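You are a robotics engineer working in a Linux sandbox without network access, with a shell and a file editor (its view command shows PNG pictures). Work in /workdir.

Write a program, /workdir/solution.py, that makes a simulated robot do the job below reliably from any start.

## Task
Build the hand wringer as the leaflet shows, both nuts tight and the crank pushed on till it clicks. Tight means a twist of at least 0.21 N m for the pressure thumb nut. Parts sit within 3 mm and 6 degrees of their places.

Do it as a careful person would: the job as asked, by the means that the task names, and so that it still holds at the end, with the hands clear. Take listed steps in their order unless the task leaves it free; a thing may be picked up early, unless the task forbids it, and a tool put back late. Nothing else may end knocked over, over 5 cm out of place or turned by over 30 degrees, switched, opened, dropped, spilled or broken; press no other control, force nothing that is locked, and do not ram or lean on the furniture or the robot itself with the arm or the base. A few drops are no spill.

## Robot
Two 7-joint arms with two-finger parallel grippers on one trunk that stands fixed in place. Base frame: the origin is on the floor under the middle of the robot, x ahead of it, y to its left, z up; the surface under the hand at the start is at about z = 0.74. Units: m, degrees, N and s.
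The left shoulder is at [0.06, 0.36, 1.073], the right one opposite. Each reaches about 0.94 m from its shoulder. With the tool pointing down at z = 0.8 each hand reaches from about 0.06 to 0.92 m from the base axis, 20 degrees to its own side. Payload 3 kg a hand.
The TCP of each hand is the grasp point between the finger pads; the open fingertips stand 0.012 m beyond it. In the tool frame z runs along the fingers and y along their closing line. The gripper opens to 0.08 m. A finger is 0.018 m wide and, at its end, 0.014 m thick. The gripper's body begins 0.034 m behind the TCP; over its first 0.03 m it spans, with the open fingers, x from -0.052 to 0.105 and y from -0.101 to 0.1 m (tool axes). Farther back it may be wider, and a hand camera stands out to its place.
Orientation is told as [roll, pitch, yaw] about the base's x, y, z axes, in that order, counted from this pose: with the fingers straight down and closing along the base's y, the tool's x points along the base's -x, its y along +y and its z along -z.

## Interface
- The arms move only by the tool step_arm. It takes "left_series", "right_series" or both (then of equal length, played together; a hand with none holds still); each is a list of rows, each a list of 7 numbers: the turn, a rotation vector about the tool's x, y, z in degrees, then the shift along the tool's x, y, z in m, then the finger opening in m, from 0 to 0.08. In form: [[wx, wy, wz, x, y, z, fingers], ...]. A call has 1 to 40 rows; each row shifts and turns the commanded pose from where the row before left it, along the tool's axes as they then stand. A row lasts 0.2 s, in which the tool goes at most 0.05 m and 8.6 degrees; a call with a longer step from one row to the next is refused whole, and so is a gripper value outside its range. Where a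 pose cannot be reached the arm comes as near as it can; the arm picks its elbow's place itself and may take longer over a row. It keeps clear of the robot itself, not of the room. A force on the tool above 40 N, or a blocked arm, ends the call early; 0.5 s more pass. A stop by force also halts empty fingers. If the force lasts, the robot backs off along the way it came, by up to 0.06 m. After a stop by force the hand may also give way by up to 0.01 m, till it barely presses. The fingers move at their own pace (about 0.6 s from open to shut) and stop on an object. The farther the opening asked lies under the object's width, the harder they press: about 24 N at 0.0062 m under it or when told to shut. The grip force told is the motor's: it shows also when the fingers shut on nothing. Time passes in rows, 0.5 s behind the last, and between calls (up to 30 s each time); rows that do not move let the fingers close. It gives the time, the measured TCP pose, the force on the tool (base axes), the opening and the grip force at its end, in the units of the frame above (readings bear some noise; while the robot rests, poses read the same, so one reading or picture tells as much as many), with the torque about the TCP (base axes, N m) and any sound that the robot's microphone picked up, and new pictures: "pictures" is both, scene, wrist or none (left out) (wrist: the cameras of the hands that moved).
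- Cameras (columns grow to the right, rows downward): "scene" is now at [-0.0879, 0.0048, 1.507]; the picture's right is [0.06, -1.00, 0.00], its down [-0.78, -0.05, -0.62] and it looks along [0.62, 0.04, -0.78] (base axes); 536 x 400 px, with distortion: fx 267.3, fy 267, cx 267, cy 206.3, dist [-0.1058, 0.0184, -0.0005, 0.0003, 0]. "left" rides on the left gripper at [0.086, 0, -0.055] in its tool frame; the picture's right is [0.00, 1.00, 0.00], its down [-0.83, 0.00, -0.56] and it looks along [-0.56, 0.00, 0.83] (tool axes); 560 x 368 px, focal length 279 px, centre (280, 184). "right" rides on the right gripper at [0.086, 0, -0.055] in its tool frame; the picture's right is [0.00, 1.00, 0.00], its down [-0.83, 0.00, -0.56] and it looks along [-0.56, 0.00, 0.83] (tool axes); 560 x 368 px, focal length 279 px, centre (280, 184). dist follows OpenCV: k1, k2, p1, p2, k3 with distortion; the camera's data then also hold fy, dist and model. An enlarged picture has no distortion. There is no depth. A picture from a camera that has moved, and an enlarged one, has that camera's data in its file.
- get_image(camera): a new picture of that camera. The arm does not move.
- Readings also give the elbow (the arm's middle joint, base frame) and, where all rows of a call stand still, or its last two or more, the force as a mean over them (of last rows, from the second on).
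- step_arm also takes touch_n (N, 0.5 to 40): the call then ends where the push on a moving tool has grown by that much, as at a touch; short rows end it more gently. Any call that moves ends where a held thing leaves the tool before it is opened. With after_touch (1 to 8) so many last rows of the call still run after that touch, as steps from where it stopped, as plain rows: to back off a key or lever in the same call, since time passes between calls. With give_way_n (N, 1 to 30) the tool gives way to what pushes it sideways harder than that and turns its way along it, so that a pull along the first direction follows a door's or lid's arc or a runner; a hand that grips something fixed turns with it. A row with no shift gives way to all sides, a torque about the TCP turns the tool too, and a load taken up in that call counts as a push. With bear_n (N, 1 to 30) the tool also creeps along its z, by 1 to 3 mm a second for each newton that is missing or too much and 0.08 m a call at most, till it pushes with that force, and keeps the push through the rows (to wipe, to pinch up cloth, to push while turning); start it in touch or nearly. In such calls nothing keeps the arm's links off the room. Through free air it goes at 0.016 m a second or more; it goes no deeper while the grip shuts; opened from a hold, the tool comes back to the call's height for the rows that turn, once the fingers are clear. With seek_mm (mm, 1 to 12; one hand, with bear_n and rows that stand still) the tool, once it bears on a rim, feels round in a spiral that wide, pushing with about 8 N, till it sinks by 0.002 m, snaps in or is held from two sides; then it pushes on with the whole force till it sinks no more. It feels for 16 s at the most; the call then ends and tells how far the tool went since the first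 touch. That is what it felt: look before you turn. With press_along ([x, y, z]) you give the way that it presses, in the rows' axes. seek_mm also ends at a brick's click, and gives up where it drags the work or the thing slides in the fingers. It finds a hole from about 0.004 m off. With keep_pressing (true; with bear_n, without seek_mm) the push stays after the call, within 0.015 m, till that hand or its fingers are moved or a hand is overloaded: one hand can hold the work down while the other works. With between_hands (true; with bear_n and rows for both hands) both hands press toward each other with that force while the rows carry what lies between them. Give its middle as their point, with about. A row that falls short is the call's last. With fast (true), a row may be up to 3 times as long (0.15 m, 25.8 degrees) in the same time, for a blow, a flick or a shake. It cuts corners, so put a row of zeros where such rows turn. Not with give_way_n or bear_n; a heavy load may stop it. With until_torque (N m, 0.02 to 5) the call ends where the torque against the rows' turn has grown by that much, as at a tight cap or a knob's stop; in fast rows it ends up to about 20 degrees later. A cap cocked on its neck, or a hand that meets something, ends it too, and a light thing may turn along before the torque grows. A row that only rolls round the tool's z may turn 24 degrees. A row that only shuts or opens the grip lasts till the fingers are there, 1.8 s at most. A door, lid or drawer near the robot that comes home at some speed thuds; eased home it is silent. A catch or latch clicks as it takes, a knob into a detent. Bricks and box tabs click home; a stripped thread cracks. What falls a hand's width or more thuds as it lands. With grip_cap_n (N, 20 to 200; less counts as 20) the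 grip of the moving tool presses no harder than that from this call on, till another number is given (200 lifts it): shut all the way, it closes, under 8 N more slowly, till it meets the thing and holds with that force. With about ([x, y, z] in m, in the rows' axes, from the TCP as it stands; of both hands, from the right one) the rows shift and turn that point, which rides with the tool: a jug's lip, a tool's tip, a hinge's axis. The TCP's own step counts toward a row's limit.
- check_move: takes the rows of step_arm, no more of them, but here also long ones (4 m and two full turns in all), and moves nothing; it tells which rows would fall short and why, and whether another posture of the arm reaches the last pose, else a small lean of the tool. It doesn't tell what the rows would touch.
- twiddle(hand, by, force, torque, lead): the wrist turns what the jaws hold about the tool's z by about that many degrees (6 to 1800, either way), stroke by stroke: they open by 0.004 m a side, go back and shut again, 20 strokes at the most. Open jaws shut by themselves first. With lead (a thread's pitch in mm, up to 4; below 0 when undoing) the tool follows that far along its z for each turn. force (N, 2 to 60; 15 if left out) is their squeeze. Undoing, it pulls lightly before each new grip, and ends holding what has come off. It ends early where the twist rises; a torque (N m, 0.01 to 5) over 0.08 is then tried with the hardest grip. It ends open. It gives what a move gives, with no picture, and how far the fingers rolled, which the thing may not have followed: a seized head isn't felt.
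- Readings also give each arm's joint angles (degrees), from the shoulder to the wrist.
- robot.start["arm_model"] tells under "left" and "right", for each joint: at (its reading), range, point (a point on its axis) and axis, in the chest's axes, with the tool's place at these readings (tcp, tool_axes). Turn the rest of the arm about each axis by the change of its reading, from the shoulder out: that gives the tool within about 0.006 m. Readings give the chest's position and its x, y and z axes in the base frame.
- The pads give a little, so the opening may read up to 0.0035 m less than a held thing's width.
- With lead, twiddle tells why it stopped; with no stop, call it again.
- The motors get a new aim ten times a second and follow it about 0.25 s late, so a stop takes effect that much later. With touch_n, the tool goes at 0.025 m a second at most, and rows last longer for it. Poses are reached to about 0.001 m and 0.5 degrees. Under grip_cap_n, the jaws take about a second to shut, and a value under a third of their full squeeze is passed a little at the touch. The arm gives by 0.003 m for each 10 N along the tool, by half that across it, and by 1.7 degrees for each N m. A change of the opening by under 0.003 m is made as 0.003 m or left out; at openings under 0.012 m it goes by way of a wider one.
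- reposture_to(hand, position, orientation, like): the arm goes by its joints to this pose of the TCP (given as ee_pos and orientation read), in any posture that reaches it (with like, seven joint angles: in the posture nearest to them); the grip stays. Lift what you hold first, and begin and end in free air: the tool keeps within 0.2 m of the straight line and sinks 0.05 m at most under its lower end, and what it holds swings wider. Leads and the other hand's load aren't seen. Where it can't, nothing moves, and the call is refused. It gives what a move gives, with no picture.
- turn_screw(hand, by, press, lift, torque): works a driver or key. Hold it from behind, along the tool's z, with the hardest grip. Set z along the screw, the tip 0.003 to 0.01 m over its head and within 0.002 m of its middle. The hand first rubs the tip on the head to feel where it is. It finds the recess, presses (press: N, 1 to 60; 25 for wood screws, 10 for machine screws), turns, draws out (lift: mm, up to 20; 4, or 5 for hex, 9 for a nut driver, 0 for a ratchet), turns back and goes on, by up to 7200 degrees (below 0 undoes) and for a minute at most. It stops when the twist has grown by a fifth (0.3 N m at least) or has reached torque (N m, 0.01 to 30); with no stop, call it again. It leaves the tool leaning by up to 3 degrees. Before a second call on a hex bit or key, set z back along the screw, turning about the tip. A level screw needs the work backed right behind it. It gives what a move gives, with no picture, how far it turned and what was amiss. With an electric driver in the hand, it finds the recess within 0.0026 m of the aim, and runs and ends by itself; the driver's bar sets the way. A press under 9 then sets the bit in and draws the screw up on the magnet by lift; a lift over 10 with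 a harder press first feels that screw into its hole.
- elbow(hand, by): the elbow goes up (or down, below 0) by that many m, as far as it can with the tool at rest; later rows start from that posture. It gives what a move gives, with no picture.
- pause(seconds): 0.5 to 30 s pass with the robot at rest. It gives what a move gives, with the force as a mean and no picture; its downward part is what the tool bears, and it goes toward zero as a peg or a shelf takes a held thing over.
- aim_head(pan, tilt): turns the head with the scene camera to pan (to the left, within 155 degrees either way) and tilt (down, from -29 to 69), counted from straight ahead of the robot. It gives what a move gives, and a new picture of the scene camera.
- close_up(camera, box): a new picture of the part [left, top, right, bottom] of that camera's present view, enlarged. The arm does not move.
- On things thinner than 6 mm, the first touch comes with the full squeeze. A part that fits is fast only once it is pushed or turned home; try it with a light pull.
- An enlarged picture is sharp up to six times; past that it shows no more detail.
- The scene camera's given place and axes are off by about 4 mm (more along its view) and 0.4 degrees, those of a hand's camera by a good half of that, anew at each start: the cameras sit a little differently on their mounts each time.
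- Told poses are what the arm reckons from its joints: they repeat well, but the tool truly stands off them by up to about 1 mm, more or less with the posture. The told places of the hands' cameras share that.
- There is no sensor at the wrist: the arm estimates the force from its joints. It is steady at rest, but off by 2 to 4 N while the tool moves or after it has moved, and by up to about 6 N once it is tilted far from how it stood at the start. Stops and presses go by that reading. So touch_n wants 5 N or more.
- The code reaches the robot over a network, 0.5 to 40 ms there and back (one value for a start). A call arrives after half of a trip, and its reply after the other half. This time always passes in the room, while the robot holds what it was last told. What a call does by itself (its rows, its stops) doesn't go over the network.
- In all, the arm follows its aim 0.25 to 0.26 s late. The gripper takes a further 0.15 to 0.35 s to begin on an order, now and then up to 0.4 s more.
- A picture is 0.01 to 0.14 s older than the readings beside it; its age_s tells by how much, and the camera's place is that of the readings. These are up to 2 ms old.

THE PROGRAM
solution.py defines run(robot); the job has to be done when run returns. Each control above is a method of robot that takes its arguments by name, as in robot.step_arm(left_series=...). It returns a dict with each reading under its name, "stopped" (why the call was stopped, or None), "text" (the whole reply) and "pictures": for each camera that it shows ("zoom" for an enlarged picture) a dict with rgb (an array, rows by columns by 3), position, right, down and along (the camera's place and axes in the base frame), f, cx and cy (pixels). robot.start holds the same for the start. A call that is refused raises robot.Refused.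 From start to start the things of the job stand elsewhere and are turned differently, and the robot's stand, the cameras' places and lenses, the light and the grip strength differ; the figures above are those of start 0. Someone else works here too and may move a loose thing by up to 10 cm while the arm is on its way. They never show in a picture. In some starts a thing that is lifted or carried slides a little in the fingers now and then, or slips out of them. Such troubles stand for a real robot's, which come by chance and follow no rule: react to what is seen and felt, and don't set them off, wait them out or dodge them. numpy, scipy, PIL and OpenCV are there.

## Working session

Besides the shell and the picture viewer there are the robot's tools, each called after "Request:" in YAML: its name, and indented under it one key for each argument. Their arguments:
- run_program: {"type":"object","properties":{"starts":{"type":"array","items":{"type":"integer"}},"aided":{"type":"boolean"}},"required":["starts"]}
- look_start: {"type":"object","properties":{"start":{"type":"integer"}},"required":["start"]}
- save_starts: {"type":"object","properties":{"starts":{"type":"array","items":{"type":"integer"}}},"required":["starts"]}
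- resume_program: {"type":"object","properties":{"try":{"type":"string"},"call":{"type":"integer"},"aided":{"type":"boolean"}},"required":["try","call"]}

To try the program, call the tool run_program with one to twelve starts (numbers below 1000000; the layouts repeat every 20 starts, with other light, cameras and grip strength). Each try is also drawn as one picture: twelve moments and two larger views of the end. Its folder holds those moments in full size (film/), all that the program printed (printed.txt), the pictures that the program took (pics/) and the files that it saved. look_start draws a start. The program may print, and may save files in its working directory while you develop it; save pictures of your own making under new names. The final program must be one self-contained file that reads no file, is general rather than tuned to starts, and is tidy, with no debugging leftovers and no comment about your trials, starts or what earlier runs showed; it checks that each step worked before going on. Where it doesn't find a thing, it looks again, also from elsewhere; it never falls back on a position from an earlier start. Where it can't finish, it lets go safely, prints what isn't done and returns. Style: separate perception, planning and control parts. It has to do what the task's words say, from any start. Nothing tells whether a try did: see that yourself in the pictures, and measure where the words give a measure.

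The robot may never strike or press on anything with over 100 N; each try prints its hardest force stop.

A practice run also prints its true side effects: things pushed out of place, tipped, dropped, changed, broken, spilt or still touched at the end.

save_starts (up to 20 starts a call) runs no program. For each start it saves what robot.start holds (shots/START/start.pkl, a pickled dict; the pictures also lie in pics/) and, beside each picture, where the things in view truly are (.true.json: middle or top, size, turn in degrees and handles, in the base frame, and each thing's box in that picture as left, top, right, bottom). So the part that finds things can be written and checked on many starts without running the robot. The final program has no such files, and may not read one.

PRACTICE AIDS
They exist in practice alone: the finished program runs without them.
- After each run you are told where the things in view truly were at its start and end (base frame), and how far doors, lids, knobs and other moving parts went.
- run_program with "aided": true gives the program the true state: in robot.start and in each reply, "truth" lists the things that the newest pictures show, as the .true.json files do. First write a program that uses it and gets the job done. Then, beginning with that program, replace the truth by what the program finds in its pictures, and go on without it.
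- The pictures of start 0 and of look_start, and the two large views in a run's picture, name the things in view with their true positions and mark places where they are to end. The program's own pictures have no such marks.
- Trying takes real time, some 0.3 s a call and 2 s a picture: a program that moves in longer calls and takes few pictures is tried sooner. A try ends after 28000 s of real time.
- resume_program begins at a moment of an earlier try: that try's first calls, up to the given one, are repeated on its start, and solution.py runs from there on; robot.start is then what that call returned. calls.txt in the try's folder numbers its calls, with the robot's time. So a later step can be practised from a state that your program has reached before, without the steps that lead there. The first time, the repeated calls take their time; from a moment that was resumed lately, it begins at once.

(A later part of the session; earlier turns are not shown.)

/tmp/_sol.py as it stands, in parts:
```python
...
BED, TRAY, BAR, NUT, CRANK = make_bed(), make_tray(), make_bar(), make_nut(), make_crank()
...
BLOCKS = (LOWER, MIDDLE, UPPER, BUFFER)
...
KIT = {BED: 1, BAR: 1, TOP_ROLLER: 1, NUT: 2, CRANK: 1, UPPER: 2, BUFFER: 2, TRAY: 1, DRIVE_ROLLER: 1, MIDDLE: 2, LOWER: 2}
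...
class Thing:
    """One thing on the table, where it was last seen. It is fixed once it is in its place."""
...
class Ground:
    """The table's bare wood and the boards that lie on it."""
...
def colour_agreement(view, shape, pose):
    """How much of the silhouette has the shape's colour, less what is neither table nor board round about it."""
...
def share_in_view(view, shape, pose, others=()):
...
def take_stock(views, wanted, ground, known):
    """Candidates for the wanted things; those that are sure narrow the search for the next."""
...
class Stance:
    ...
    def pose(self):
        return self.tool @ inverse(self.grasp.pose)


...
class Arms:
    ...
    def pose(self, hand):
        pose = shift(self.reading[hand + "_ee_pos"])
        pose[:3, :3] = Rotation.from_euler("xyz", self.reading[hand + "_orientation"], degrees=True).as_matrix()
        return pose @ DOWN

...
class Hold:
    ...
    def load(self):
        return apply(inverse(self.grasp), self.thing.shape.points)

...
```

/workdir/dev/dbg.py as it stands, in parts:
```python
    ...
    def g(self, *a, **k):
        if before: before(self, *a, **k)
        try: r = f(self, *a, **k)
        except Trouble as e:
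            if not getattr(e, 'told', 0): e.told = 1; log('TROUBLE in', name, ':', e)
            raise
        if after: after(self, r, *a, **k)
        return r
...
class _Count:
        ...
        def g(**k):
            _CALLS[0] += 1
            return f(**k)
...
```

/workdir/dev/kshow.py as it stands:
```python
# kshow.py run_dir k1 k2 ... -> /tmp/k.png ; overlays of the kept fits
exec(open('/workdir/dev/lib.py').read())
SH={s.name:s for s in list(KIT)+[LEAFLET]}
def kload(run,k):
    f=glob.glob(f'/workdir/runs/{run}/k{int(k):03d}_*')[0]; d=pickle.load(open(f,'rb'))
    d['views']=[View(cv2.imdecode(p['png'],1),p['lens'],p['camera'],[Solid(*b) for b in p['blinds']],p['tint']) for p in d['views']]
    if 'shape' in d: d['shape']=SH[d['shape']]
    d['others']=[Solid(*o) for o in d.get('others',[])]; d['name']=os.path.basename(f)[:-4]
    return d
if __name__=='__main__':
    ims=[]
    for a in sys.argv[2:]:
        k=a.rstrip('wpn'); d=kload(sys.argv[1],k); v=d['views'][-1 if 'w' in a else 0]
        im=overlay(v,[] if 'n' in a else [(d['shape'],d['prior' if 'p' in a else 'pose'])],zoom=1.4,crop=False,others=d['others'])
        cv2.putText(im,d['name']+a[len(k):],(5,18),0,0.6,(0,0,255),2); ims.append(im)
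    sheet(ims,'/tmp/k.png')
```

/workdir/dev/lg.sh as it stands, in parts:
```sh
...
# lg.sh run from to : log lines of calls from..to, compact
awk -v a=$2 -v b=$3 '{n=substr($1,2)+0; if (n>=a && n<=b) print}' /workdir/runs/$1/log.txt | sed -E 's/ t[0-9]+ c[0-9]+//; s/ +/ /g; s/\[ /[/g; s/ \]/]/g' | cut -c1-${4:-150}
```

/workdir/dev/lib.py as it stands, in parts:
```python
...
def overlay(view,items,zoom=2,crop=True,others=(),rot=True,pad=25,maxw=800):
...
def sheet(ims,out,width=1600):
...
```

```bash
cd /workdir && cat src/40_planning.py
```

```text
# ---------------------------------------------------------------- planning

HANDS = ("left", "right")
SIDE = {"left": 1, "right": -1}
DOWN = np.diag([-1.0, 1.0, -1.0, 1.0])
CAMERA = at_mm(86, 0, -55) @ turn(Y, -34.2) @ turn(Z, 90)
ARM_REACH, FLANGE, WRIST_OFFSET, WRIST_SPAN = 0.719, 0.207, 0.088, 152
WIDE_OPEN = 0.08
MIN_CLEARANCE = 3 * MM
THIN_WALL = 3 * MM
RELAY_COST = 12


def tool_pose(position, yaw, pitch=0.0):
    return shift(position) @ turn(Z, yaw) @ turn(Y, pitch) @ DOWN


PARKED = {hand: tool_pose([0.3, 0.58 * side, 1.08], 0) for hand, side in SIDE.items()}


def other_hand(hand):
    return HANDS[1 - HANDS.index(hand)]


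def viewing_pose(eye, yaw, slant):
    """The tool pose with its camera at the eye, looking toward yaw, slanted from straight down."""
    return moved_to(tool_pose(eye, yaw, 34.2 - slant) @ CAMERA, eye) @ inverse(CAMERA)


def backed_off(tool, length):
    """The tool drawn back as nearly straight up as the fingers allow."""
    return shift(length * unit(Z - tool[2, 1] * tool[:3, 1])) @ tool


def righted(tool):
    """The tool rolled about its grasp point until it closes level."""
    return turned(tool, unit(np.cross(Z, tool[:3, 1])), np.degrees(np.arcsin(tool[2, 1])))


def lean_of(tools):
    return np.degrees(np.arccos(np.clip(-tools[..., 2, 2], -1, 1)))


class Reach:
    """What one arm can reach, and smooth ways between its poses."""

    def __init__(self, hand, chest):
        self.side = SIDE[hand]
        self.shoulder = np.asarray(chest) + [0.06, 0.36 * self.side, 0]

    def slack(self, tools):
        """How far the arm is from being stretched."""
        axis = tools[..., :3, 2]
        home = self.shoulder - tools[..., :3, 3] + FLANGE * axis
        aside = home - np.sum(home * axis, -1, keepdims=True) * axis
        return ARM_REACH - np.linalg.norm(home - WRIST_OFFSET * unit(aside), axis=-1)

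    def yaw(self, tools):
        """The tool's yaw within the wrist's range, and its offset from mid range."""
        across, axis = tools[..., :3, 0], tools[..., :3, 2]
        middle = heading(tools[..., :3, 3] - FLANGE * axis - self.shoulder) - 45 * self.side
        offset = (heading(-across - axis * across[..., 2:] / (1 - axis[..., 2:])) - middle + 180) % 360 - 180
        return middle + offset, offset

    def wrist(self, tool):
        """The tool's yaw and its lean as a rotation vector in degrees."""
        yaw = self.yaw(tool)[0]
        return yaw, apply(turn(Z, -yaw), unit(np.cross(-Z, tool[:3, 2])) * lean_of(tool))

    def strain(self, tools):
        """A cost that grows toward the arm's limits and is infinite beyond them."""
        slack, offset = self.slack(tools), np.abs(self.yaw(tools)[1])
        stretched, folded = np.maximum(0, 1 - slack / 0.05), np.maximum(0, slack - 0.42) / 0.05
        cost = (offset / 130) ** 4 + 2 * stretched ** 2 + folded + 0.5 * (ARM_REACH - slack)
        return np.where((slack > 2 * MM) & (offset < WRIST_SPAN), cost, np.inf)

    def line(self, start, goal, pace=1.0):
        """Poses for the rows of a straight move, which sets out and arrives gently."""
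        (yaw, lean), (end_yaw, end_lean) = self.wrist(start), self.wrist(goal)
        swing = np.hypot(end_yaw - yaw, np.linalg.norm(end_lean - lean))
        length = max(distance(start, goal) / 0.045, swing / 7.6) / pace
        strides = np.r_[0.6, np.ones(int(np.ceil(max(0.0, length - 1.5)))), 0.6, 0.3] if length > 0.3 else np.ones(1)
        return [shift(start[:3, 3] + share * (goal[:3, 3] - start[:3, 3])) @ turn(Z, yaw + share * (end_yaw - yaw))
                @ turn(lean + share * (end_lean - lean), 1) @ DOWN for share in np.cumsum(strides) / strides.sum()]


class Obstacles:
    """Points on everything that the hand has to keep clear of, and the table."""

    HAND_POINTS = np.vstack([solid.surface(0.1) for solid in HAND_BODY])

    def __init__(self, things, boards):
        tops = [board.surface(6 * MM) for board in boards]
        self.points = np.vstack([thing.points() for thing in things] + [p[p[:, 2] > TABLE_Z + 8 * MM] for p in tops]
                                + [np.empty((0, 3))])

    def clearance(self, tool, opening):
        """The least gap round the hand; the fingertips may come closer than its body."""
        local = apply(inverse(tool), self.points)
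        local = local[(np.abs(local[:, 0]) < 0.135) & (np.abs(local[:, 1]) < 0.125) & (local[:, 2] < 0.03)]
        gaps = [apply(tool, self.HAND_POINTS)[:, 2].min() - TABLE_Z, 0.02]
        gaps += [solid.gap(local).min(initial=1) for solid in HAND_BODY]
        local = local[np.abs(local[:, 0]) < 0.03]
        for solid in fingers(opening):
            tip = solid.placed(tool)
            above = tip.pose[2, 3] - np.abs(tip.pose[2, :3]) @ tip.half - TABLE_Z
            gaps += [solid.gap(local).min(initial=1) + 2.5 * MM, above + 2.5 * MM]
        return min(gaps)

    def top_along(self, start, goal, radius):
        """The height of the tallest thing near the line between two places."""
        way, offsets = (goal - start)[:2], self.points[:, :2] - start[:2]
        share = np.clip(offsets @ way / (way @ way + 1e-12), 0, 1)
        return self.points[np.linalg.norm(offsets - share[:, None] * way, axis=1) < radius, 2].max(initial=TABLE_Z)

    def detour(self, start, goal, load=None):
        """Corners of a way up, over everything and down; load is the held thing's points in the tool frame."""
        carried = [self.HAND_POINTS, fingers(WIDE_OPEN)[0].surface(1)] + ([] if load is None else [load])
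        depth = max(-(points @ pose[2, :3]).min() for points in carried for pose in (start, goal))
        level = self.top_along(start[:3, 3], goal[:3, 3], 0.145) + depth + 0.025
        return [raised(pose, level - pose[2, 3]) for pose in (start, goal) if pose[2, 3] < level - MM] + [goal]


def obstacles_in(scene, *ignored):
    return Obstacles(scene.besides(*ignored), scene.ground.boards if scene.ground else [])


@dataclass(eq=False)
class Grasp:
    """The tool's pose in the frame of the thing, and the width between the pads."""
    pose: np.ndarray
    width: float
    cost: float = 0.0


def grasp_pose(closing, approach, lean):
    pose = np.eye(4)
    pose[:3, :3] = np.c_[np.cross(closing, approach), closing, approach]
    return pose @ turn(Y, lean)


def all_round_grasps(half, closings):
    """Grasps of a small box from every side, the pads 12 mm or a little less over it."""
    result = []
    for closing, cost in closings:
        for lean, back in itertools.product(range(0, 360, 5), (0, 2.5, 5)):
            pose = grasp_pose(closing, X if closing[2] else -Z, lean)
            rim = np.min(half / (np.abs(pose[:3, 2]) + 1e-9))
            result.append(Grasp(pose @ shift(-Z * (rim + back * MM)), 2 * abs(closing @ half), cost + 0.025 * back ** 2))
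    return result


def lengthwise_grasps(width, height, variants, shallower):
    """Grasps across a long part: variants are leans (camera up) with offsets toward the camera."""
    return [Grasp(at_mm(-side * offset, 0, height + back) @ grasp_pose(side * Y, -Z, lean), width * MM,
                  0.1 * rank + back / 2)
            for side in (-1, 1) for rank, (lean, offset) in enumerate(variants) for back in shallower]


def make_grasps():
    closings = [(side * axis, cost) for axis, cost in ((X, 0), (Y, 0.5), (Z, 0.5)) for side in (-1, 1)]
    grasps = {shape: all_round_grasps(shape.solids[0].half, closings) for shape in BLOCKS}
    grasps[NUT] = all_round_grasps(np.array([12, 14.5, 7]) * MM, [(Y, 0)])
    grasps[TRAY] = lengthwise_grasps(56, 10.5, ((15, -8), (20, -2)), (0, 3))
    grasps[TRAY] += [Grasp(at_mm(0, wall, 11) @ grasp_pose(side * Y, -Z, 0), THIN_WALL, 3)
                     for wall, side in grid((-26.5, 26.5), (-1, 1))]
    grasps[BAR] = lengthwise_grasps(54, 9.5, ((20, 15), (10, 20)), (0, 3))
    grasps[DRIVE_ROLLER] = grasps[TOP_ROLLER] = lengthwise_grasps(36, 2, ((20, -4), (15, -8)), (0, 3, 6))
    grasps[CRANK] = [Grasp(turn(X, flip) @ at_mm(-8, 0, 5.5) @ grasp_pose(side * Y, -Z, lean), 21 * MM, cost)
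                     for flip in (0, 180) for side, lean, cost in ((-1, -20, 0), (-1, -25, 0.1), (1, 45, 1))]
    return grasps


GRASPS = make_grasps()


@dataclass(eq=False)
class Stance:
    """A hand at a thing; crowding and opening are known once the room round it has been checked."""
    hand: str
    grasp: Grasp
    tool: np.ndarray
    cost: float
    crowding: float = None
    opening: float = None

    @property
    def pose(self):
        return self.tool @ inverse(self.grasp.pose)


class Planner:
    """Chooses the hands and grasps that take a thing to its seat, by way of the table if need be."""

    def __init__(self, chest):
        self.reach = {hand: Reach(hand, chest) for hand in HANDS}

    def viewpoints(self, thing, cover, obstacles, hands, slant, like=None):
        """Yields hands and tool poses for a clear look at the whole thing, best first."""
        points = thinned(thing.points(), 60)
        middle, options = (points.min(0) + points.max(0)) / 2, []
        for yaw, more_slant, farther in itertools.product(range(-180, 180, 20), (0, -15, 15), (0, 0.07)):
            sight = apply(turn(Z, yaw) @ turn(Y, -slant - more_slant), -Z)
            eye = middle - (max(0.19, 1.2 * thing.shape.size) + farther) * sight
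            tool = viewing_pose(eye, yaw, slant + more_slant)
            strains = {hand: self.reach[hand].strain(tool) for hand in hands}
            if min(strains.values()) < np.inf:
                local = apply(inverse(tool @ CAMERA), points)
                seen = np.all(np.abs(local[:, :2]) < local[:, 2:] * [0.92, 0.6], 1)
                for solid in (*cover, *(finger.placed(tool) for finger in fingers(WIDE_OPEN))):
                    seen &= ~solid.hides(points, eye)
                cost = 8 * (1 - seen.mean()) + abs(more_slant) / 30 + 6 * farther
                cost += 2 * abs(tool[:3, 0] @ thing.pose[:3, 0]) * (thing.fixed and thing.shape.size > 0.1 and thing.shape is not BED)
                cost += 0 if like is None else angle(tool, like) / 120
                options += [(cost + strain, hand, tool) for hand, strain in strains.items() if strain < np.inf]
        for _, hand, tool in sorted(options, key=lambda option: option[0]):
            if obstacles.clearance(tool, WIDE_OPEN) > 0.018:
                yield hand, tool

    def stances(self, shape, poses, max_lean, grasps=None):
        """The hands and grasps that reach the thing in these poses, cheapest first."""
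        grasps = grasps or GRASPS[shape]
        tools = np.reshape(poses, (-1, 1, 4, 4)) @ np.array([grasp.pose for grasp in grasps])
        lowest = tools[..., 2, 3] + np.min(tools[..., 2, ::2] @ HAND_PROFILE.T, -1)
        handy = (lean_of(tools) < max_lean + 0.1) & (np.abs(tools[..., 2, 1]) < 0.5) & (lowest > TABLE_Z + MIN_CLEARANCE)
        options = [(grasps[index], tool, 8 * tool[2, 1] ** 2) for index, tool in zip(np.nonzero(handy)[1], tools[handy])]
        options += [(grasp, righted(tool), 0.5 + 2 * cost) for grasp, tool, cost in options if cost > 0.05]
        tools = np.reshape([tool for _, tool, _ in options], (-1, 4, 4))
        hovers = tools.copy()
        hovers[:, 2, 3] = TABLE_Z + 0.2
        result = []
        for hand, reach in self.reach.items():
            strains = np.maximum(reach.strain(tools), reach.strain(hovers)) + lean_of(tools) / 30
            result += [Stance(hand, grasp, tool, strain + cost + grasp.cost)
                       for (grasp, tool, cost), strain in zip(options, strains) if strain < np.inf]
        return sorted(result, key=lambda stance: stance.cost)

    def picks(self, shape, pose, max_lean, grasps=None):
        return self.stances(shape, [pose] if shape.axis is None else shape.equivalents(pose), max_lean, grasps)

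    @staticmethod
    def crowding(stance, obstacles, height=0.0):
        """The cost of a tight fit round the hand, held that much higher; infinite if it does not fit."""
        if stance.crowding is None:
            tool, stance.crowding = raised(stance.tool, height), np.inf
            for spare, cost in ((0.007, 1), (0.012, 0.3), (0.02, 0)):
                opening = min(stance.grasp.width + spare, WIDE_OPEN)
                gap = min(obstacles.clearance(backed_off(tool, back), opening) for back in (0, 0.015))
                cost += 2 * max(0.0, 1 - gap / 0.01) ** 2
                if gap < MIN_CLEARANCE or cost > stance.crowding:
                    break
                stance.crowding, stance.opening = cost, opening
        return stance.crowding

    @staticmethod
    def release_height(seat, stance, obstacles):
        """How far above its seat a block is let go, for the hand to keep clear of the rods."""
        def fits(height):
            return obstacles.clearance(raised(stance.tool, height), stance.grasp.width + 0.01) > MIN_CLEARANCE + MM

        heights = steps(0, seat.catch, 3 * MM)[::-1] if seat.shape in BLOCKS else [0.0]
        return min(itertools.takewhile(fits, heights), default=heights[0])

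    def insertions(self, seat, bed):
        grasps = [grasp for grasp in GRASPS[seat.shape] if grasp.width > THIN_WALL]
        return self.stances(seat.shape, seat.poses(standing(bed)), {NUT: 0, CRANK: 50}.get(seat.shape, 30), grasps)

    def pairs(self, picks, ends, obstacles, end_height=lambda end: 0.0):
        """Yields a pick with a way of setting the thing down in the same grasp, roughly cheapest first."""
        ways = {}
        for end in ends:
            ways.setdefault((end.hand, end.grasp), []).append(end)
        queue = [(pick.cost + end.cost, order, False, pick, end) for order, (pick, end) in
                 enumerate((pick, end) for pick in picks for end in ways.get((pick.hand, pick.grasp), []))]
        heapq.heapify(queue)
        while queue:
            cost, order, checked, pick, end = heapq.heappop(queue)
            if checked:
                yield cost, pick, end
            elif self.crowding(pick, obstacles) < np.inf:
                if end.crowding is None:
                    self.crowding(end, obstacles, end_height(end))
                if end.crowding < np.inf:
                    heapq.heappush(queue, (cost + pick.crowding + end.crowding, order, True, pick, end))

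    def to_seat(self, pose, seat, bed, obstacles, insertions=None):
        """Yields the ways to take the thing from that pose straight to its seat."""
        insertions = insertions or self.insertions(seat, bed)
        grasps = list(dict.fromkeys(end.grasp for end in insertions))
        picks = self.picks(seat.shape, pose, 50, grasps) if grasps else []
        return self.pairs(picks, insertions, obstacles, lambda end: self.release_height(seat, end, obstacles))

    @staticmethod
    def free_spots(ground, obstacles, near, count):
        """Open places on the table and the boards, the roomiest and nearest first."""
        spots = grid(np.arange(0.3, 0.9, 0.015), np.arange(-0.6, 0.6, 0.015))
        low = obstacles.points[(obstacles.points[:, 2] < TABLE_Z + 0.06) & (obstacles.points[:, 2] > TABLE_Z + 0.01)]
        room = np.minimum(ground.room(spots), cKDTree(low[:, :2]).query(spots)[0])
        merit = np.minimum(room, 0.07) - 0.08 * np.linalg.norm(spots - near[:2], axis=1)
        chosen = []
        for spot in spots[room > 0.03][np.argsort(-merit[room > 0.03])]:
            if len(chosen) < count and all(np.linalg.norm(spot - other) > 0.05 for other in chosen):
                chosen.append(spot)
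        return chosen

    @staticmethod
    def lodgings(shape, rest, spot, ground, tree):
        """The poses in which the shape has room to lie at the spot."""
        poses = [shape.resting(rest, yaw, *spot, ground.level(spot)) for r, yaw in shape.attitudes[::2] if r is rest]
        outlines = [apply(pose, thinned(shape.points, 200)) for pose in poses]
        return [pose for pose, points in zip(poses, outlines)
                if ground.room(points).min() > 0.006 and tree.query(points)[0].min() > 0.01]

    def free_picks(self, shape, pose, obstacles):
        return (pick for pick in self.picks(shape, pose, 62)[:900] if self.crowding(pick, obstacles) < np.inf)

    def relays(self, shape, picks, spots, ground, obstacles, useful):
        """Yields ways to lay the thing down at one of the spots, in a pose that the test finds useful."""
        grasps, tree = list(dict.fromkeys(pick.grasp for pick in picks)), cKDTree(obstacles.points)
        for rest, spot in itertools.product(shape.rests, spots if picks else []):
            ways = []
            for pose in self.lodgings(shape, rest, spot, ground, tree):
                way = next(self.pairs(picks, self.stances(shape, shape.equivalents(pose), 62, grasps), obstacles), None)
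                ways += [(*way, pose)] if way else []
            yield from itertools.islice((way[:3] for way in sorted(ways, key=lambda way: way[0]) if useful(way[3])), 2)

    def to_open(self, thing, picks, ground, obstacles):
        """Yields ways to lay the thing down elsewhere, the same way up if that can be done."""
        spots = [spot for spot in self.free_spots(ground, obstacles, thing.pose[:3, 3], 12)
                 if np.linalg.norm(spot - thing.pose[:2, 3]) > 0.05]
        return self.relays(thing.shape, picks, spots, ground, obstacles, lambda pose: True)

    def by_table(self, thing, seat, bed, ground, obstacles):
        """Yields ways to lay the thing down again: ready for its seat, else one turn from that, else in the open."""
        shape, insertions = thing.shape, self.insertions(seat, bed)
        picks = list(self.free_picks(shape, thing.pose, obstacles)) if insertions else []
        spots = self.free_spots(ground, obstacles, (thing.pose[:3, 3] + bed[:3, 3] + [0.45, 0, 0]) / 3, 30)

        def ready(pose):
            return any(self.to_seat(pose, seat, bed, obstacles, insertions))

        def turnable(pose):
            return any(self.relays(shape, self.picks(shape, pose, 62), [pose[:2, 3]], ground, obstacles, ready))

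        yield from self.relays(shape, picks, spots[:12 if shape.size < 0.1 else None], ground, obstacles, ready)
        yield from self.relays(shape, picks, spots[:4], ground, obstacles, turnable)
        yield from self.to_open(thing, picks, ground, obstacles)

    def blocker(self, thing, scene):
        """The loose neighbour that leaves the fingers no room at the thing, or None."""
        if any(self.free_picks(thing.shape, thing.pose, obstacles_in(scene, thing))):
            return None
        tree = cKDTree(thing.points())
        gaps = {other: tree.query(other.points())[0].min() for other in scene.besides(thing) if not other.fixed}
        return min((other for other in gaps if gaps[other] < 0.06), key=gaps.get, default=None)

    def at_nut(self, pose, obstacles):
        """Upright stances over a nut that leave the hand room to turn both ways, best first."""
        options = []
        for (hand, reach), yaw in itertools.product(self.reach.items(), range(0, 360, 15)):
            sweep = np.array([tool_pose(pose[:3, 3] + 9 * MM * Z, yaw + swing) for swing in range(-60, 61, 30)])
            crowding = max(0.0, 0.02 - min(obstacles.clearance(tool, WIDE_OPEN) for tool in sweep + shift(Z * 0.02) - np.eye(4)))
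            options.append((reach.strain(sweep).max() + 200 * crowding, hand, sweep[2]))
        return [(hand, tool) for cost, hand, tool in sorted(options, key=lambda option: option[0]) if cost < np.inf]

    def assign(self, seats, things, scene):
        """Which thing to take to which seat next, with the pick that it would need."""
        ways = {(seat, thing): next(self.to_seat(thing.pose, seat, scene.bed.pose, obstacles_in(scene, thing)), None)
                for seat in seats for thing in things}
        costs = {pair: (way[0] if way else RELAY_COST) - pair[1].quality for pair, way in ways.items()}
        matchings = [list(zip(*orders)) for orders in
                     itertools.product(itertools.permutations(seats), itertools.permutations(things))]
        pair = min(min(matchings, key=lambda pairs: sum(map(costs.get, pairs))), key=costs.get)
        return *pair, ways[pair] and ways[pair][1]

    def crank_end(self, seats, scene):
        """The bed's pose, turned so that the crank and its roller are easiest to fit."""
        def effort(bed):
            total, built = 0.0, [thing for thing in scene.things if thing.shape is LEAFLET] + [Thing(BED, bed)]
            for seat in seats:
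                if seat.shape in (DRIVE_ROLLER, CRANK):
                    obstacles = Obstacles(built, scene.ground.boards)
                    ends = [end.cost + self.crowding(end, obstacles) for end in self.insertions(seat, bed)[:12]]
                    ways = [next(self.to_seat(thing.pose, seat, bed, obstacles), None) for thing in scene.loose(seat.shape)]
                    total += min([way[0] for way in ways if way] + [RELAY_COST + min(ends, default=np.inf)])
                built.append(Thing(seat.shape, bed @ seat.pose))
            return total

        return min((scene.bed.pose @ twin for twin in BED.twins), key=effort)
```

```bash
cd /workdir && python dev/kshow.py 014_start41 21 22 && cp /tmp/k.png /tmp/k1.png && python dev/kshow.py 014_start44 23 25 && cp /tmp/k.png /tmp/k2.png && python dev/kshow.py 014_start45 26 27 && python -c "
import cv2,numpy as np
a=[cv2.imread(f) for f in ('/tmp/k1.png','/tmp/k2.png','/tmp/k.png')]
cv2.imwrite('/tmp/k.png',cv2.resize(np.vstack(a),None,fx=.85,fy=.85,interpolation=cv2.INTER_AREA))"; grep -E "stock|mount" runs/014_start44/log.txt | cut -c1-260
```

```text
[35 t27 c6] mount left [ 1.34 -1.74 -0.42  0.01 -0.13 -0.15] bed [566.2   51.01 739.94] 136.73
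[48 t47 c7] mount right [-0.88  0.11  1.43 -0.3   0.12 -0.06] bed [566.08  51.07 739.97] 136.88
[48 t47 c19] k013 stock dritr:1.22 rubbu:1.20 midbl:1.20 midbl:1.20 topbl:1.20 topba:1.19 thunu:1.19 topbl:1.17 thunu:1.17 cracr:1.05 redro:1.05 rubbu:1.04 lowbl:0.98 crero:0.98 lowbl:0.85 missing []
[111 t128 c43] k024 stock topba:1.20 rubbu:1.20 rubbu:1.18 topbl:1.15 topbl:1.15 dritr:1.12 midbl:1.11 midbl:1.10 thunu:1.10 cracr:1.09 thunu:1.07 redro:1.03 crero:0.93 lowbl:0.91 missing []
```

View /tmp/k.png

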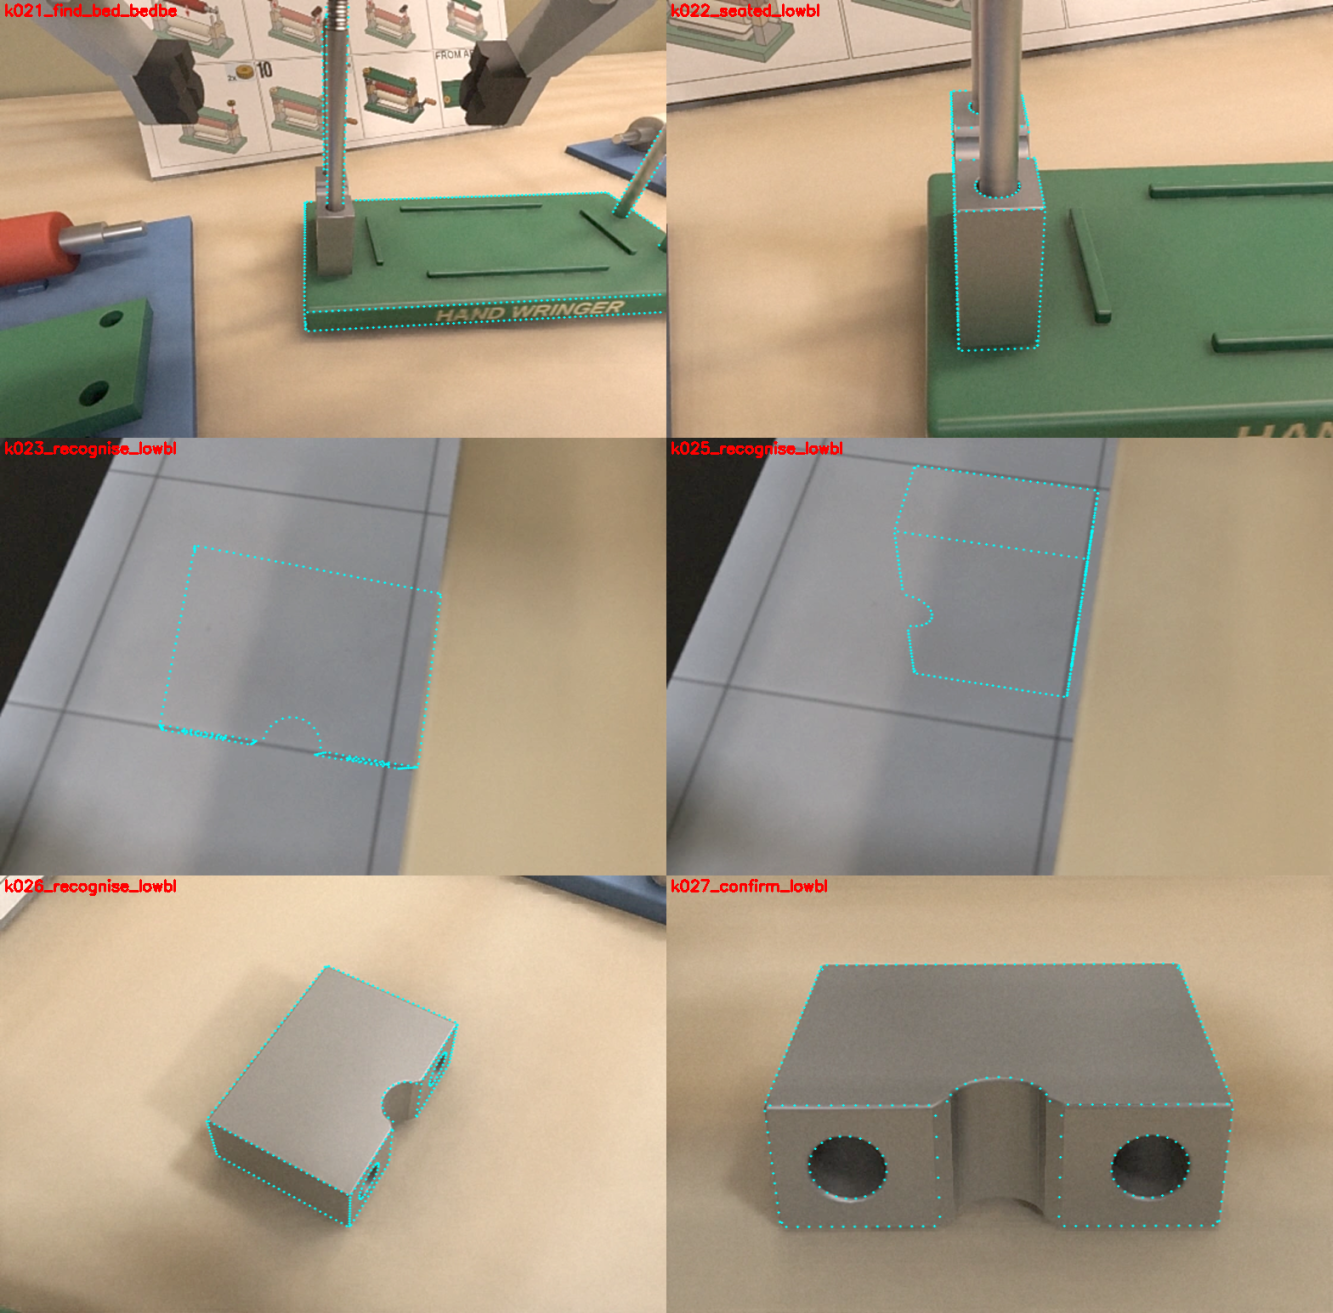

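```bash
cd /workdir && cat > /tmp/a.py <<'E'
exec(open('/workdir/dev/kshow.py').read().split("if __name__")[0])
d=kload('014_start44',13); V=d['views']; g=Ground(V)
ims=[overlay(v,[(SH[n],p) for n,p,q,f in d['things'] if n!='leaflet'],zoom=.7,crop=False) for v in V]
m=np.dstack([g.table*100,np.clip(g.bare*5000,0,255),g.table*0]).astype(np.uint8)[::-1,::-1]
sheet(ims+[np.ascontiguousarray(m)],'/tmp/k.png')
print([(b.pose[:3,3],b.half) for b in g.boards])
E
python /tmp/a.py; sed -n '113,117p' runs/014_start45/calls.txt | cut -c1-300; ls runs/014_start45/film | head -20
```

```text
[(array([ 0.57, -0.63,  0.74]), array([0.06, 0.1 , 0.  ])), (array([0.51, 0.38, 0.74]), array([0.15, 0.13, 0.  ])), (array([ 0.5 , -0.25,  0.74]), array([0.13, 0.15, 0.  ]))]
113 171.4 s step_arm
114 171.5 s close_up
115 173.8 s step_arm
116 178.7 s step_arm
117 180.2 s reposture_to
00_0s.png
01_21s.png
02_47s.png
03_71s.png
04_100s.png
05_150s.png
06_191s.png
07_230s.png
08_292s.png
09_348s.png
10_430s.png
11_500s.png
```

View /tmp/k.png

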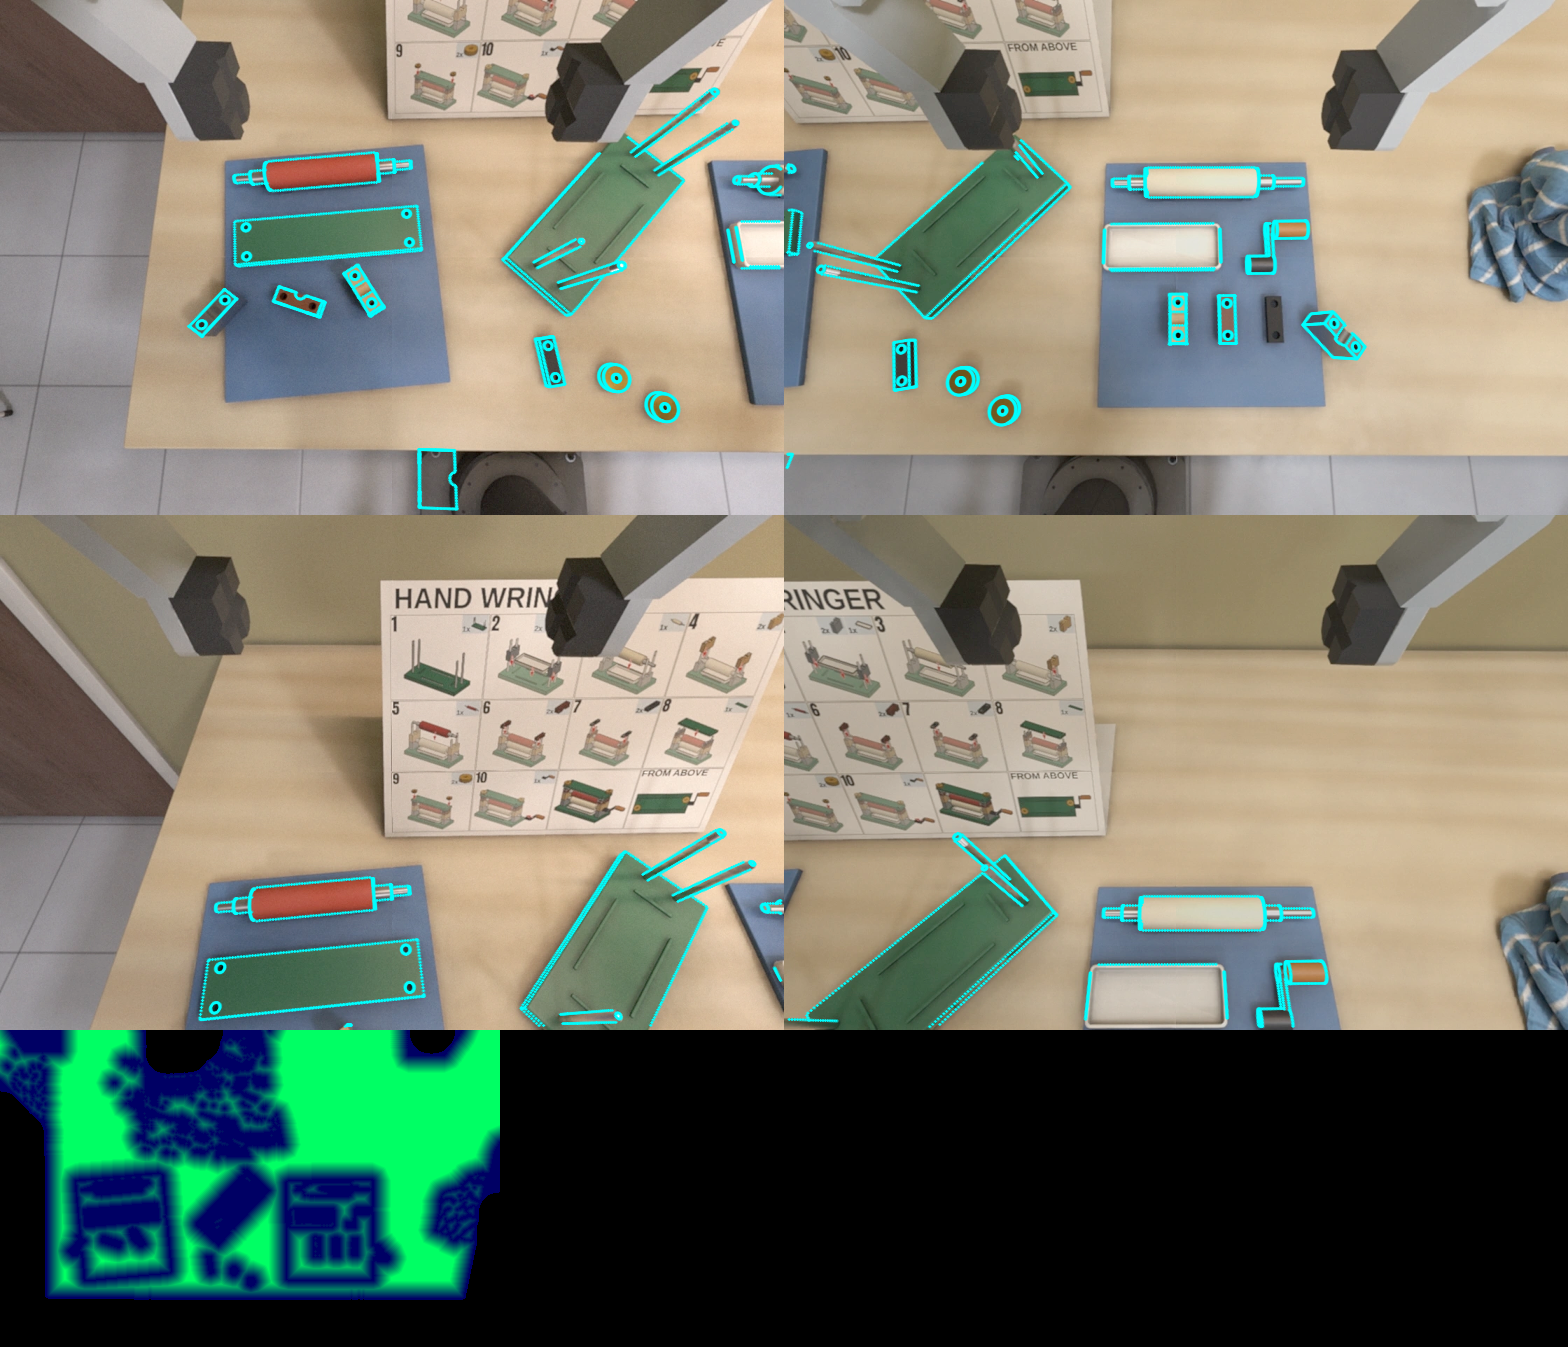

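```bash
cd /workdir && cat > /tmp/a.py <<'E'
exec(open('/workdir/dev/kshow.py').read().split("if __name__")[0])
d=kload('014_start44',13); V=d['views']; g=Ground(V)
known=[Thing(SH[n],p,q,f) for n,p,q,f in d['things'] if f]
for t in take_stock(V,{s:c for s,c in KIT.items() if s is not BED},g,known):
    if t.shape in BLOCKS: print(t.shape.name[:8],t.pose[:3,3],round(t.quality,2),[round(colour_agreement(v,t.shape,t.pose),2) for v in V if share_in_view(v,t.shape,t.pose)>.7])
E
python /tmp/a.py; cat dev/ev_survey.py
```

```text
top bear [0.46 0.41 0.76] 1.15 [np.float64(0.89)]
top bear [ 0.45 -0.26  0.76] 1.18 [np.float64(0.83)]
rubber b [ 0.43 -0.39  0.75] 0.81 [np.float64(0.57)]
rubber b [0.45 0.51 0.76] 1.0 [np.float64(0.74)]
rubber b [ 0.65 -0.67  0.78] 0.46 [np.float64(0.1)]
rubber b [0.4  0.12 0.75] 1.19 [np.float64(0.82), np.float64(0.8)]
middle b [0.88 0.33 0.75] 0.73 [np.float64(0.35), np.float64(-0.27)]
middle b [0.47 0.33 0.77] 1.19 [np.float64(0.77)]
middle b [ 0.45 -0.2   0.77] 1.19 [np.float64(0.78)]
lower be [ 0.43 -0.38  0.77] 0.97 [np.float64(0.51)]
lower be [0.45 0.5  0.77] 0.91 [np.float64(0.5)]
lower be [0.8  0.62 0.77] 0.72 [np.float64(0.44)]
lower be [ 0.87 -0.09  0.75] 0.45 [np.float64(0.6), np.float64(0.28), np.float64(0.67)]
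lower be [0.29 0.25 0.77] 0.69 [np.float64(0.29)]
lower be [ 0.29 -0.2   0.77] 0.74 [np.float64(0.3)]
lower be [ 0.65 -0.68  0.77] 0.58 []
lower be [ 0.45 -0.31  0.77] 0.82 [np.float64(0.46)]
lower be [ 0.6  -0.62  0.78] 0.45 [np.float64(-0.03)]
lower be [ 0.6  -0.59  0.78] 0.58 [np.float64(0.06), np.float64(0.18)]
lower be [ 0.65 -0.1   0.76] 0.15 [np.float64(0.03), np.float64(0.06), np.float64(0.34), np.float64(0.08)]
lower be [ 0.53 -0.57  0.77] 0.57 [np.float64(0.22), np.float64(0.19)]
lower be [0.95 0.77 0.77] 0.66 [np.float64(0.28)]
exec(open('/workdir/dev/lib.py').read())
from multiprocessing import Pool
def job(d):
    s=int(d.split('start')[-1]); t0=time.time()
    vs=[loadview(f) for f in sorted(glob.glob(d+'/v*_sv.pkl'))[:4]]
    g=Ground(vs); L=find_leaflet(vs[2:])
    c=take_stock(vs,KIT,g,[L]); ch=pick_out([t for t in c if t.quality>PLAUSIBLE],KIT,[L]); T=truth_of(s)
    o=f'{s} t={time.time()-t0:.0f} L={L.quality:.2f} b={len(g.boards)} '
    for sh in KIT:
        err=lambda t:min(np.linalg.norm(centre_of(t)-u['centre']) for u in T if NAMES[u['name']] is sh)*1e3
        q=[f'{t.quality:.2f}'+(f'!{err(t):.0f}' if err(t)>7 else '') for t in ch if t.shape is sh]
        false=max([t.quality for t in c if t.shape is sh and err(t)>20],default=0)
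        o+=f" {sh.name.split()[0][:3]}{sh.name.split()[-1][:2]}:"+','.join(q+['MISS']*(KIT[sh]-len(q)))+(f'(f{false:.2f})' if false>.7 else '')
    pickle.dump(dict(things=[(t.shape.name,t.pose,t.quality) for t in ch+[L]],boards=[(b.pose,b.half) for b in g.boards],table=g.table,wood=g.bare),open(f'/tmp/scene{s%20}.pkl','wb'))
    sheet([overlay(v,[(t.shape,t.pose) for t in ch+[L]],.7,crop=False) for v in vs],f'/tmp/sv{s}.png')
    ims=[]
    for t in c:
        e=min(np.linalg.norm(centre_of(t)-u['centre']) for u in T if NAMES[u['name']] is t.shape)*1e3
        if e>7 and (t in ch or t.quality>.8):
            for v in [v for v in vs if share_in_view(v,t.shape,t.pose)>.6][:2]:
                im=overlay(v,[(t.shape,t.pose)],1.6,maxw=250); cv2.putText(im,f'{s} {t.shape.name[:5]} {t.quality:.2f}',(2,12),0,.45,(0,255,255),1); ims.append(im)
    return o,ims
if __name__=='__main__':
    with Pool(2) as p:
        ims=[]
        for o,i in p.map(job,[d for a in sys.argv[1:] for d in sorted(glob.glob('/workdir/runs/'+a))]): print(o); ims+=i
        if ims: sheet(ims,'/tmp/a.png')
```

View /workdir/runs/014_start45/film/06_191s.png

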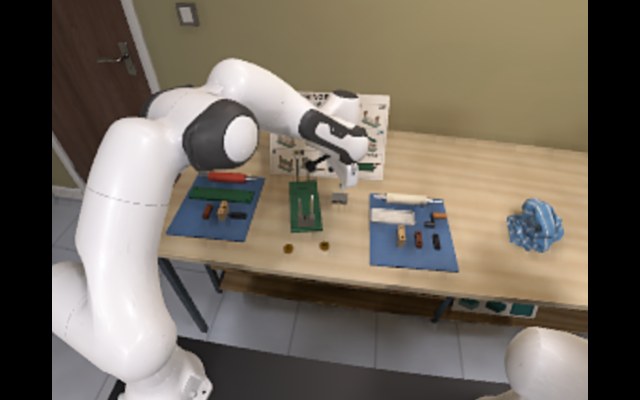

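```bash
cd /workdir && cat dev/ed.py && cat src/00_geometry.py | sed -n 1,175p && python - <<'E'
import pickle
s=pickle.load(open('shots/0/start.pkl','rb'))
print({k:(v if k!='joints' else v) for k,v in s['arm_model']['left'].items()} if isinstance(s['arm_model']['left'],dict) else s['arm_model']['left'])
E
grep -E "dritr" runs/014_start46/log.txt | cut -c1-150 | sed -E 's/ t[0-9]+ c[0-9]+//; s/ +/ /g' | tail -8
```

```text
def sub(p,a,b,cnt=1):
    p=F(p); s=open(p).read(); assert a in s,(p,a); open(p,'w').write(s.replace(a,b,cnt))
def between(p,a,b,new):
    p=F(p); s=open(p).read(); i=s.index(a); j=s.index(b,i) if b else len(s); open(p,'w').write(s[:i]+new+s[j:])
def F(p):
    import glob
    return glob.glob(f'/workdir/src/{p:02d}_*')[0] if isinstance(p,int) else p
"""Builds the hand wringer of the leaflet with a two-armed robot.

Sections: geometry, models, perception, planning, control, the job.
A pose is a 4x4 matrix in the base frame; lengths are in m unless a table says mm.
"""
import heapq
import itertools
from dataclasses import dataclass, field, replace
from functools import cached_property

import cv2
import numpy as np
from scipy.optimize import least_squares
from scipy.spatial import cKDTree
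from scipy.spatial.transform import Rotation

cv2.setNumThreads(1)

# ---------------------------------------------------------------- geometry

MM = 1e-3
X, Y, Z = np.eye(3)


def shift(vector):
    pose = np.eye(4)
    pose[:3, 3] = vector
    return pose


def turn(axis, degrees):
    pose = np.eye(4)
    pose[:3, :3] = cv2.Rodrigues(np.radians(degrees) * np.asarray(axis, float))[0]
    return pose


def at_mm(x=0.0, y=0.0, z=0.0):
    return shift(np.array([x, y, z]) * MM)


def inverse(pose):
    return np.linalg.inv(pose)


def apply(pose, points):
    return points @ pose[:3, :3].T + pose[:3, 3]


def unit(vectors):
    return vectors / (np.linalg.norm(vectors, axis=-1, keepdims=True) + 1e-12)


def moved_to(pose, position):
    result = pose.copy()
    result[:3, 3] = position
    return result


def raised(pose, height):
    return shift(Z * height) @ pose


def turned(pose, axis, degrees):
    """The pose turned about its own origin, round an axis given in the base frame."""
    return moved_to(turn(axis, degrees) @ pose, pose[:3, 3])


def nudged(pose, step):
    """The pose after a step (shift, rotation vector) along the base axes."""
    return shift(step[:3]) @ turned(pose, step[3:], np.degrees(1.0))


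def difference(pose, reference):
    """The step that takes reference to pose."""
    rotation = Rotation.from_matrix(pose[:3, :3] @ reference[:3, :3].T)
    return np.r_[pose[:3, 3] - reference[:3, 3], rotation.as_rotvec()]


def distance(pose, other):
    return float(np.linalg.norm(pose[:3, 3] - other[:3, 3]))


def angle(pose, other):
    cosine = (np.sum(pose[:3, :3] * other[:3, :3]) - 1) / 2
    return float(np.degrees(np.arccos(np.clip(cosine, -1, 1))))


def heading(vectors):
    return np.degrees(np.arctan2(vectors[..., 1], vectors[..., 0]))


def steps(low, high, step):
    """Evenly spaced values from low to high, no farther apart than step."""
    return np.linspace(low, high, int(np.ceil((high - low) / step - 1e-9)) + 1)


def grid(*axes):
    return np.stack(np.meshgrid(*axes, indexing="ij"), -1).reshape(-1, len(axes))


def thinned(array, count):
    return array[np.linspace(0, len(array) - 1, min(count, len(array))).astype(int)]


@dataclass(eq=False)
class Solid:
    """A box, or (round) a cylinder along its own z."""
    pose: np.ndarray
    half: np.ndarray
    round: bool = False

    def placed(self, pose):
        return Solid(pose @ self.pose, self.half, self.round)

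    def local(self, points):
        return (points - self.pose[:3, 3]) @ self.pose[:3, :3]

    def gap(self, points):
        """Signed distance of the points from the surface."""
        local = self.local(points)
        over = np.abs(local) - self.half
        if self.round:
            over = np.stack([np.hypot(local[:, 0], local[:, 1]) - self.half[0], over[:, 2]], 1)
        return np.linalg.norm(np.maximum(over, 0), axis=1) + np.minimum(over.max(1), 0)

    def hides(self, points, eye, grown=-0.3 * MM):
        """Whether the solid lies between each point and the eye."""
        start, half = self.local(points), self.half + grown
        way = self.local(eye) - start + 1e-12
        low, high = (-half - start) / way, (half - start) / way
        enter, leave = np.minimum(low, high).max(1), np.maximum(low, high).min(1)
        if self.round:
            a = np.sum(way[:, :2] ** 2, 1)
            b = np.sum(way[:, :2] * start[:, :2], 1)
            square = b * b - a * (np.sum(start[:, :2] ** 2, 1) - half[0] ** 2)
            root = np.sqrt(np.maximum(square, 0))
            enter, leave = np.maximum(enter, (-b - root) / a), np.minimum(leave, (-b + root) / a)
        return np.maximum(enter, 0) < np.minimum(leave, 1)

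    def surface(self, spacing):
        """Points spread over the surface."""
        if self.round:
            around = steps(0, 2 * np.pi, min(spacing / self.half[0], np.pi / 4))[1:]
            turns, heights = grid(around, steps(-self.half[2], self.half[2], spacing)).T
            points = np.c_[self.half[0] * np.cos(turns), self.half[0] * np.sin(turns), heights]
        else:
            points = grid(*[steps(-h, h, spacing) for h in self.half])
            points = points[(np.abs(points) > self.half - 1e-9).any(1)]
        return apply(self.pose, points)

    def flanks(self, eye, spacing):
        """Points and tangents on the two lines that outline a cylinder seen from the eye."""
        seen, radius = self.local(eye), self.half[0]
        spread = np.arccos(min(1.0, radius / (np.hypot(seen[0], seen[1]) + 1e-9)))
        count = max(1, round(2 * self.half[2] / spacing))
        turns, heights = grid(np.arctan2(seen[1], seen[0]) + np.array([-spread, spread]),
                              ((np.arange(count) + 0.5) / count * 2 - 1) * self.half[2]).T
        points = np.c_[radius * np.cos(turns), radius * np.sin(turns), heights]
        return np.c_[apply(self.pose, points), np.tile(self.pose[:3, 2], (len(points), 1))]


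def box(x, y, z):
    """A box from its ranges in mm."""
    ranges = np.array([x, y, z], float) * MM
    return Solid(shift(ranges.mean(1)), np.abs(ranges[:, 1] - ranges[:, 0]) / 2)


def cylinder(start, end, radius):
    """A cylinder between two points, in mm."""
    start, end = np.array(start, float) * MM, np.array(end, float) * MM
    pose = shift((start + end) / 2)
    pose[:3, :3] = Rotation.align_vectors([unit(end - start)], [Z])[0].as_matrix()
    return Solid(pose, np.array([radius * MM, radius * MM, np.linalg.norm(end - start) / 2]), True)


{'at': [7.38, -10.32, 6.12, 140.44, 1.46, 49.83, 12.47], 'range': [[-164.0, 164.0], [-99.0, 99.0], [-164.0, 164.0], [6.0, 174.0], [-164.0, 164.0], [-33.0, 179.0], [-209.0, 119.0]], 'point': [[0.06, 0.36, 0.0], [0.06, 0.36, 0.0], [0.0039, 0.3673, 0.3109], [0.0828, 0.3482, 0.3256], [0.4208, 0.2713, 0.1409], [0.4208, 0.2713, 0.1409], [0.5067, 0.2522, 0.0339]], 'axis': [[0.0, 0.0, -1.0], [0.1285, 0.9917, 0.0], [0.1776, -0.023, -0.9838], [0.2317, 0.9726, 0.0191], [-0.7461, 0.1651, 0.6451], [0.2157, 0.9765, -0.0004], [0.0002, 0.0004, 1.0]], 'slides': [False, False, False, False, False, False, False], 'tcp': [0.5067, 0.2522, -0.0661], 'tool_axes': [[-1.0, -0.0002, 0.0002], [-0.0002, 1.0, -0.0004], [-0.0002, -0.0004, -1.0]]}
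[117] k032 recognise dritr -> dritr q=1.19 [ 685.16 -234.4 756.34] d [ 0.03 0.2 -0.16 0.01 -0.02 0.08] flat
[122] k033 confirm dritr s=0.97 n=168 [ 0.02 0.01 -0.12 -0.04 0.02 0.06]
[128] k034 measure_hold dritr s=0.97 n=98 [ 0.25 0.09 -0.09 0.04 -0.4 -0.04]
[131] k035 measure_hold dritr s=0.87 n=109 [-0.81 -0.78 4.44 0.1 0.01 -0.09]
[134] k037 measure_hold dritr s=0.83 n=108 [-0.27 -0.24 -0.02 0.07 0.4 0.03]
[136] feed dritr True to 2.5 at 2.6 off [ 0.09 0.33 0.01 0.31 -0.04 -0.25]
[137] feed dritr True to -1.5 at 0.7 off [-0.01 0.23 -0.02 0.41 0.16 -0.28]
[145] k040 SEATED dritr end 0 s=0.73 [ 0.68 1.7 0.84 0.33 -0.37 0.29]
```

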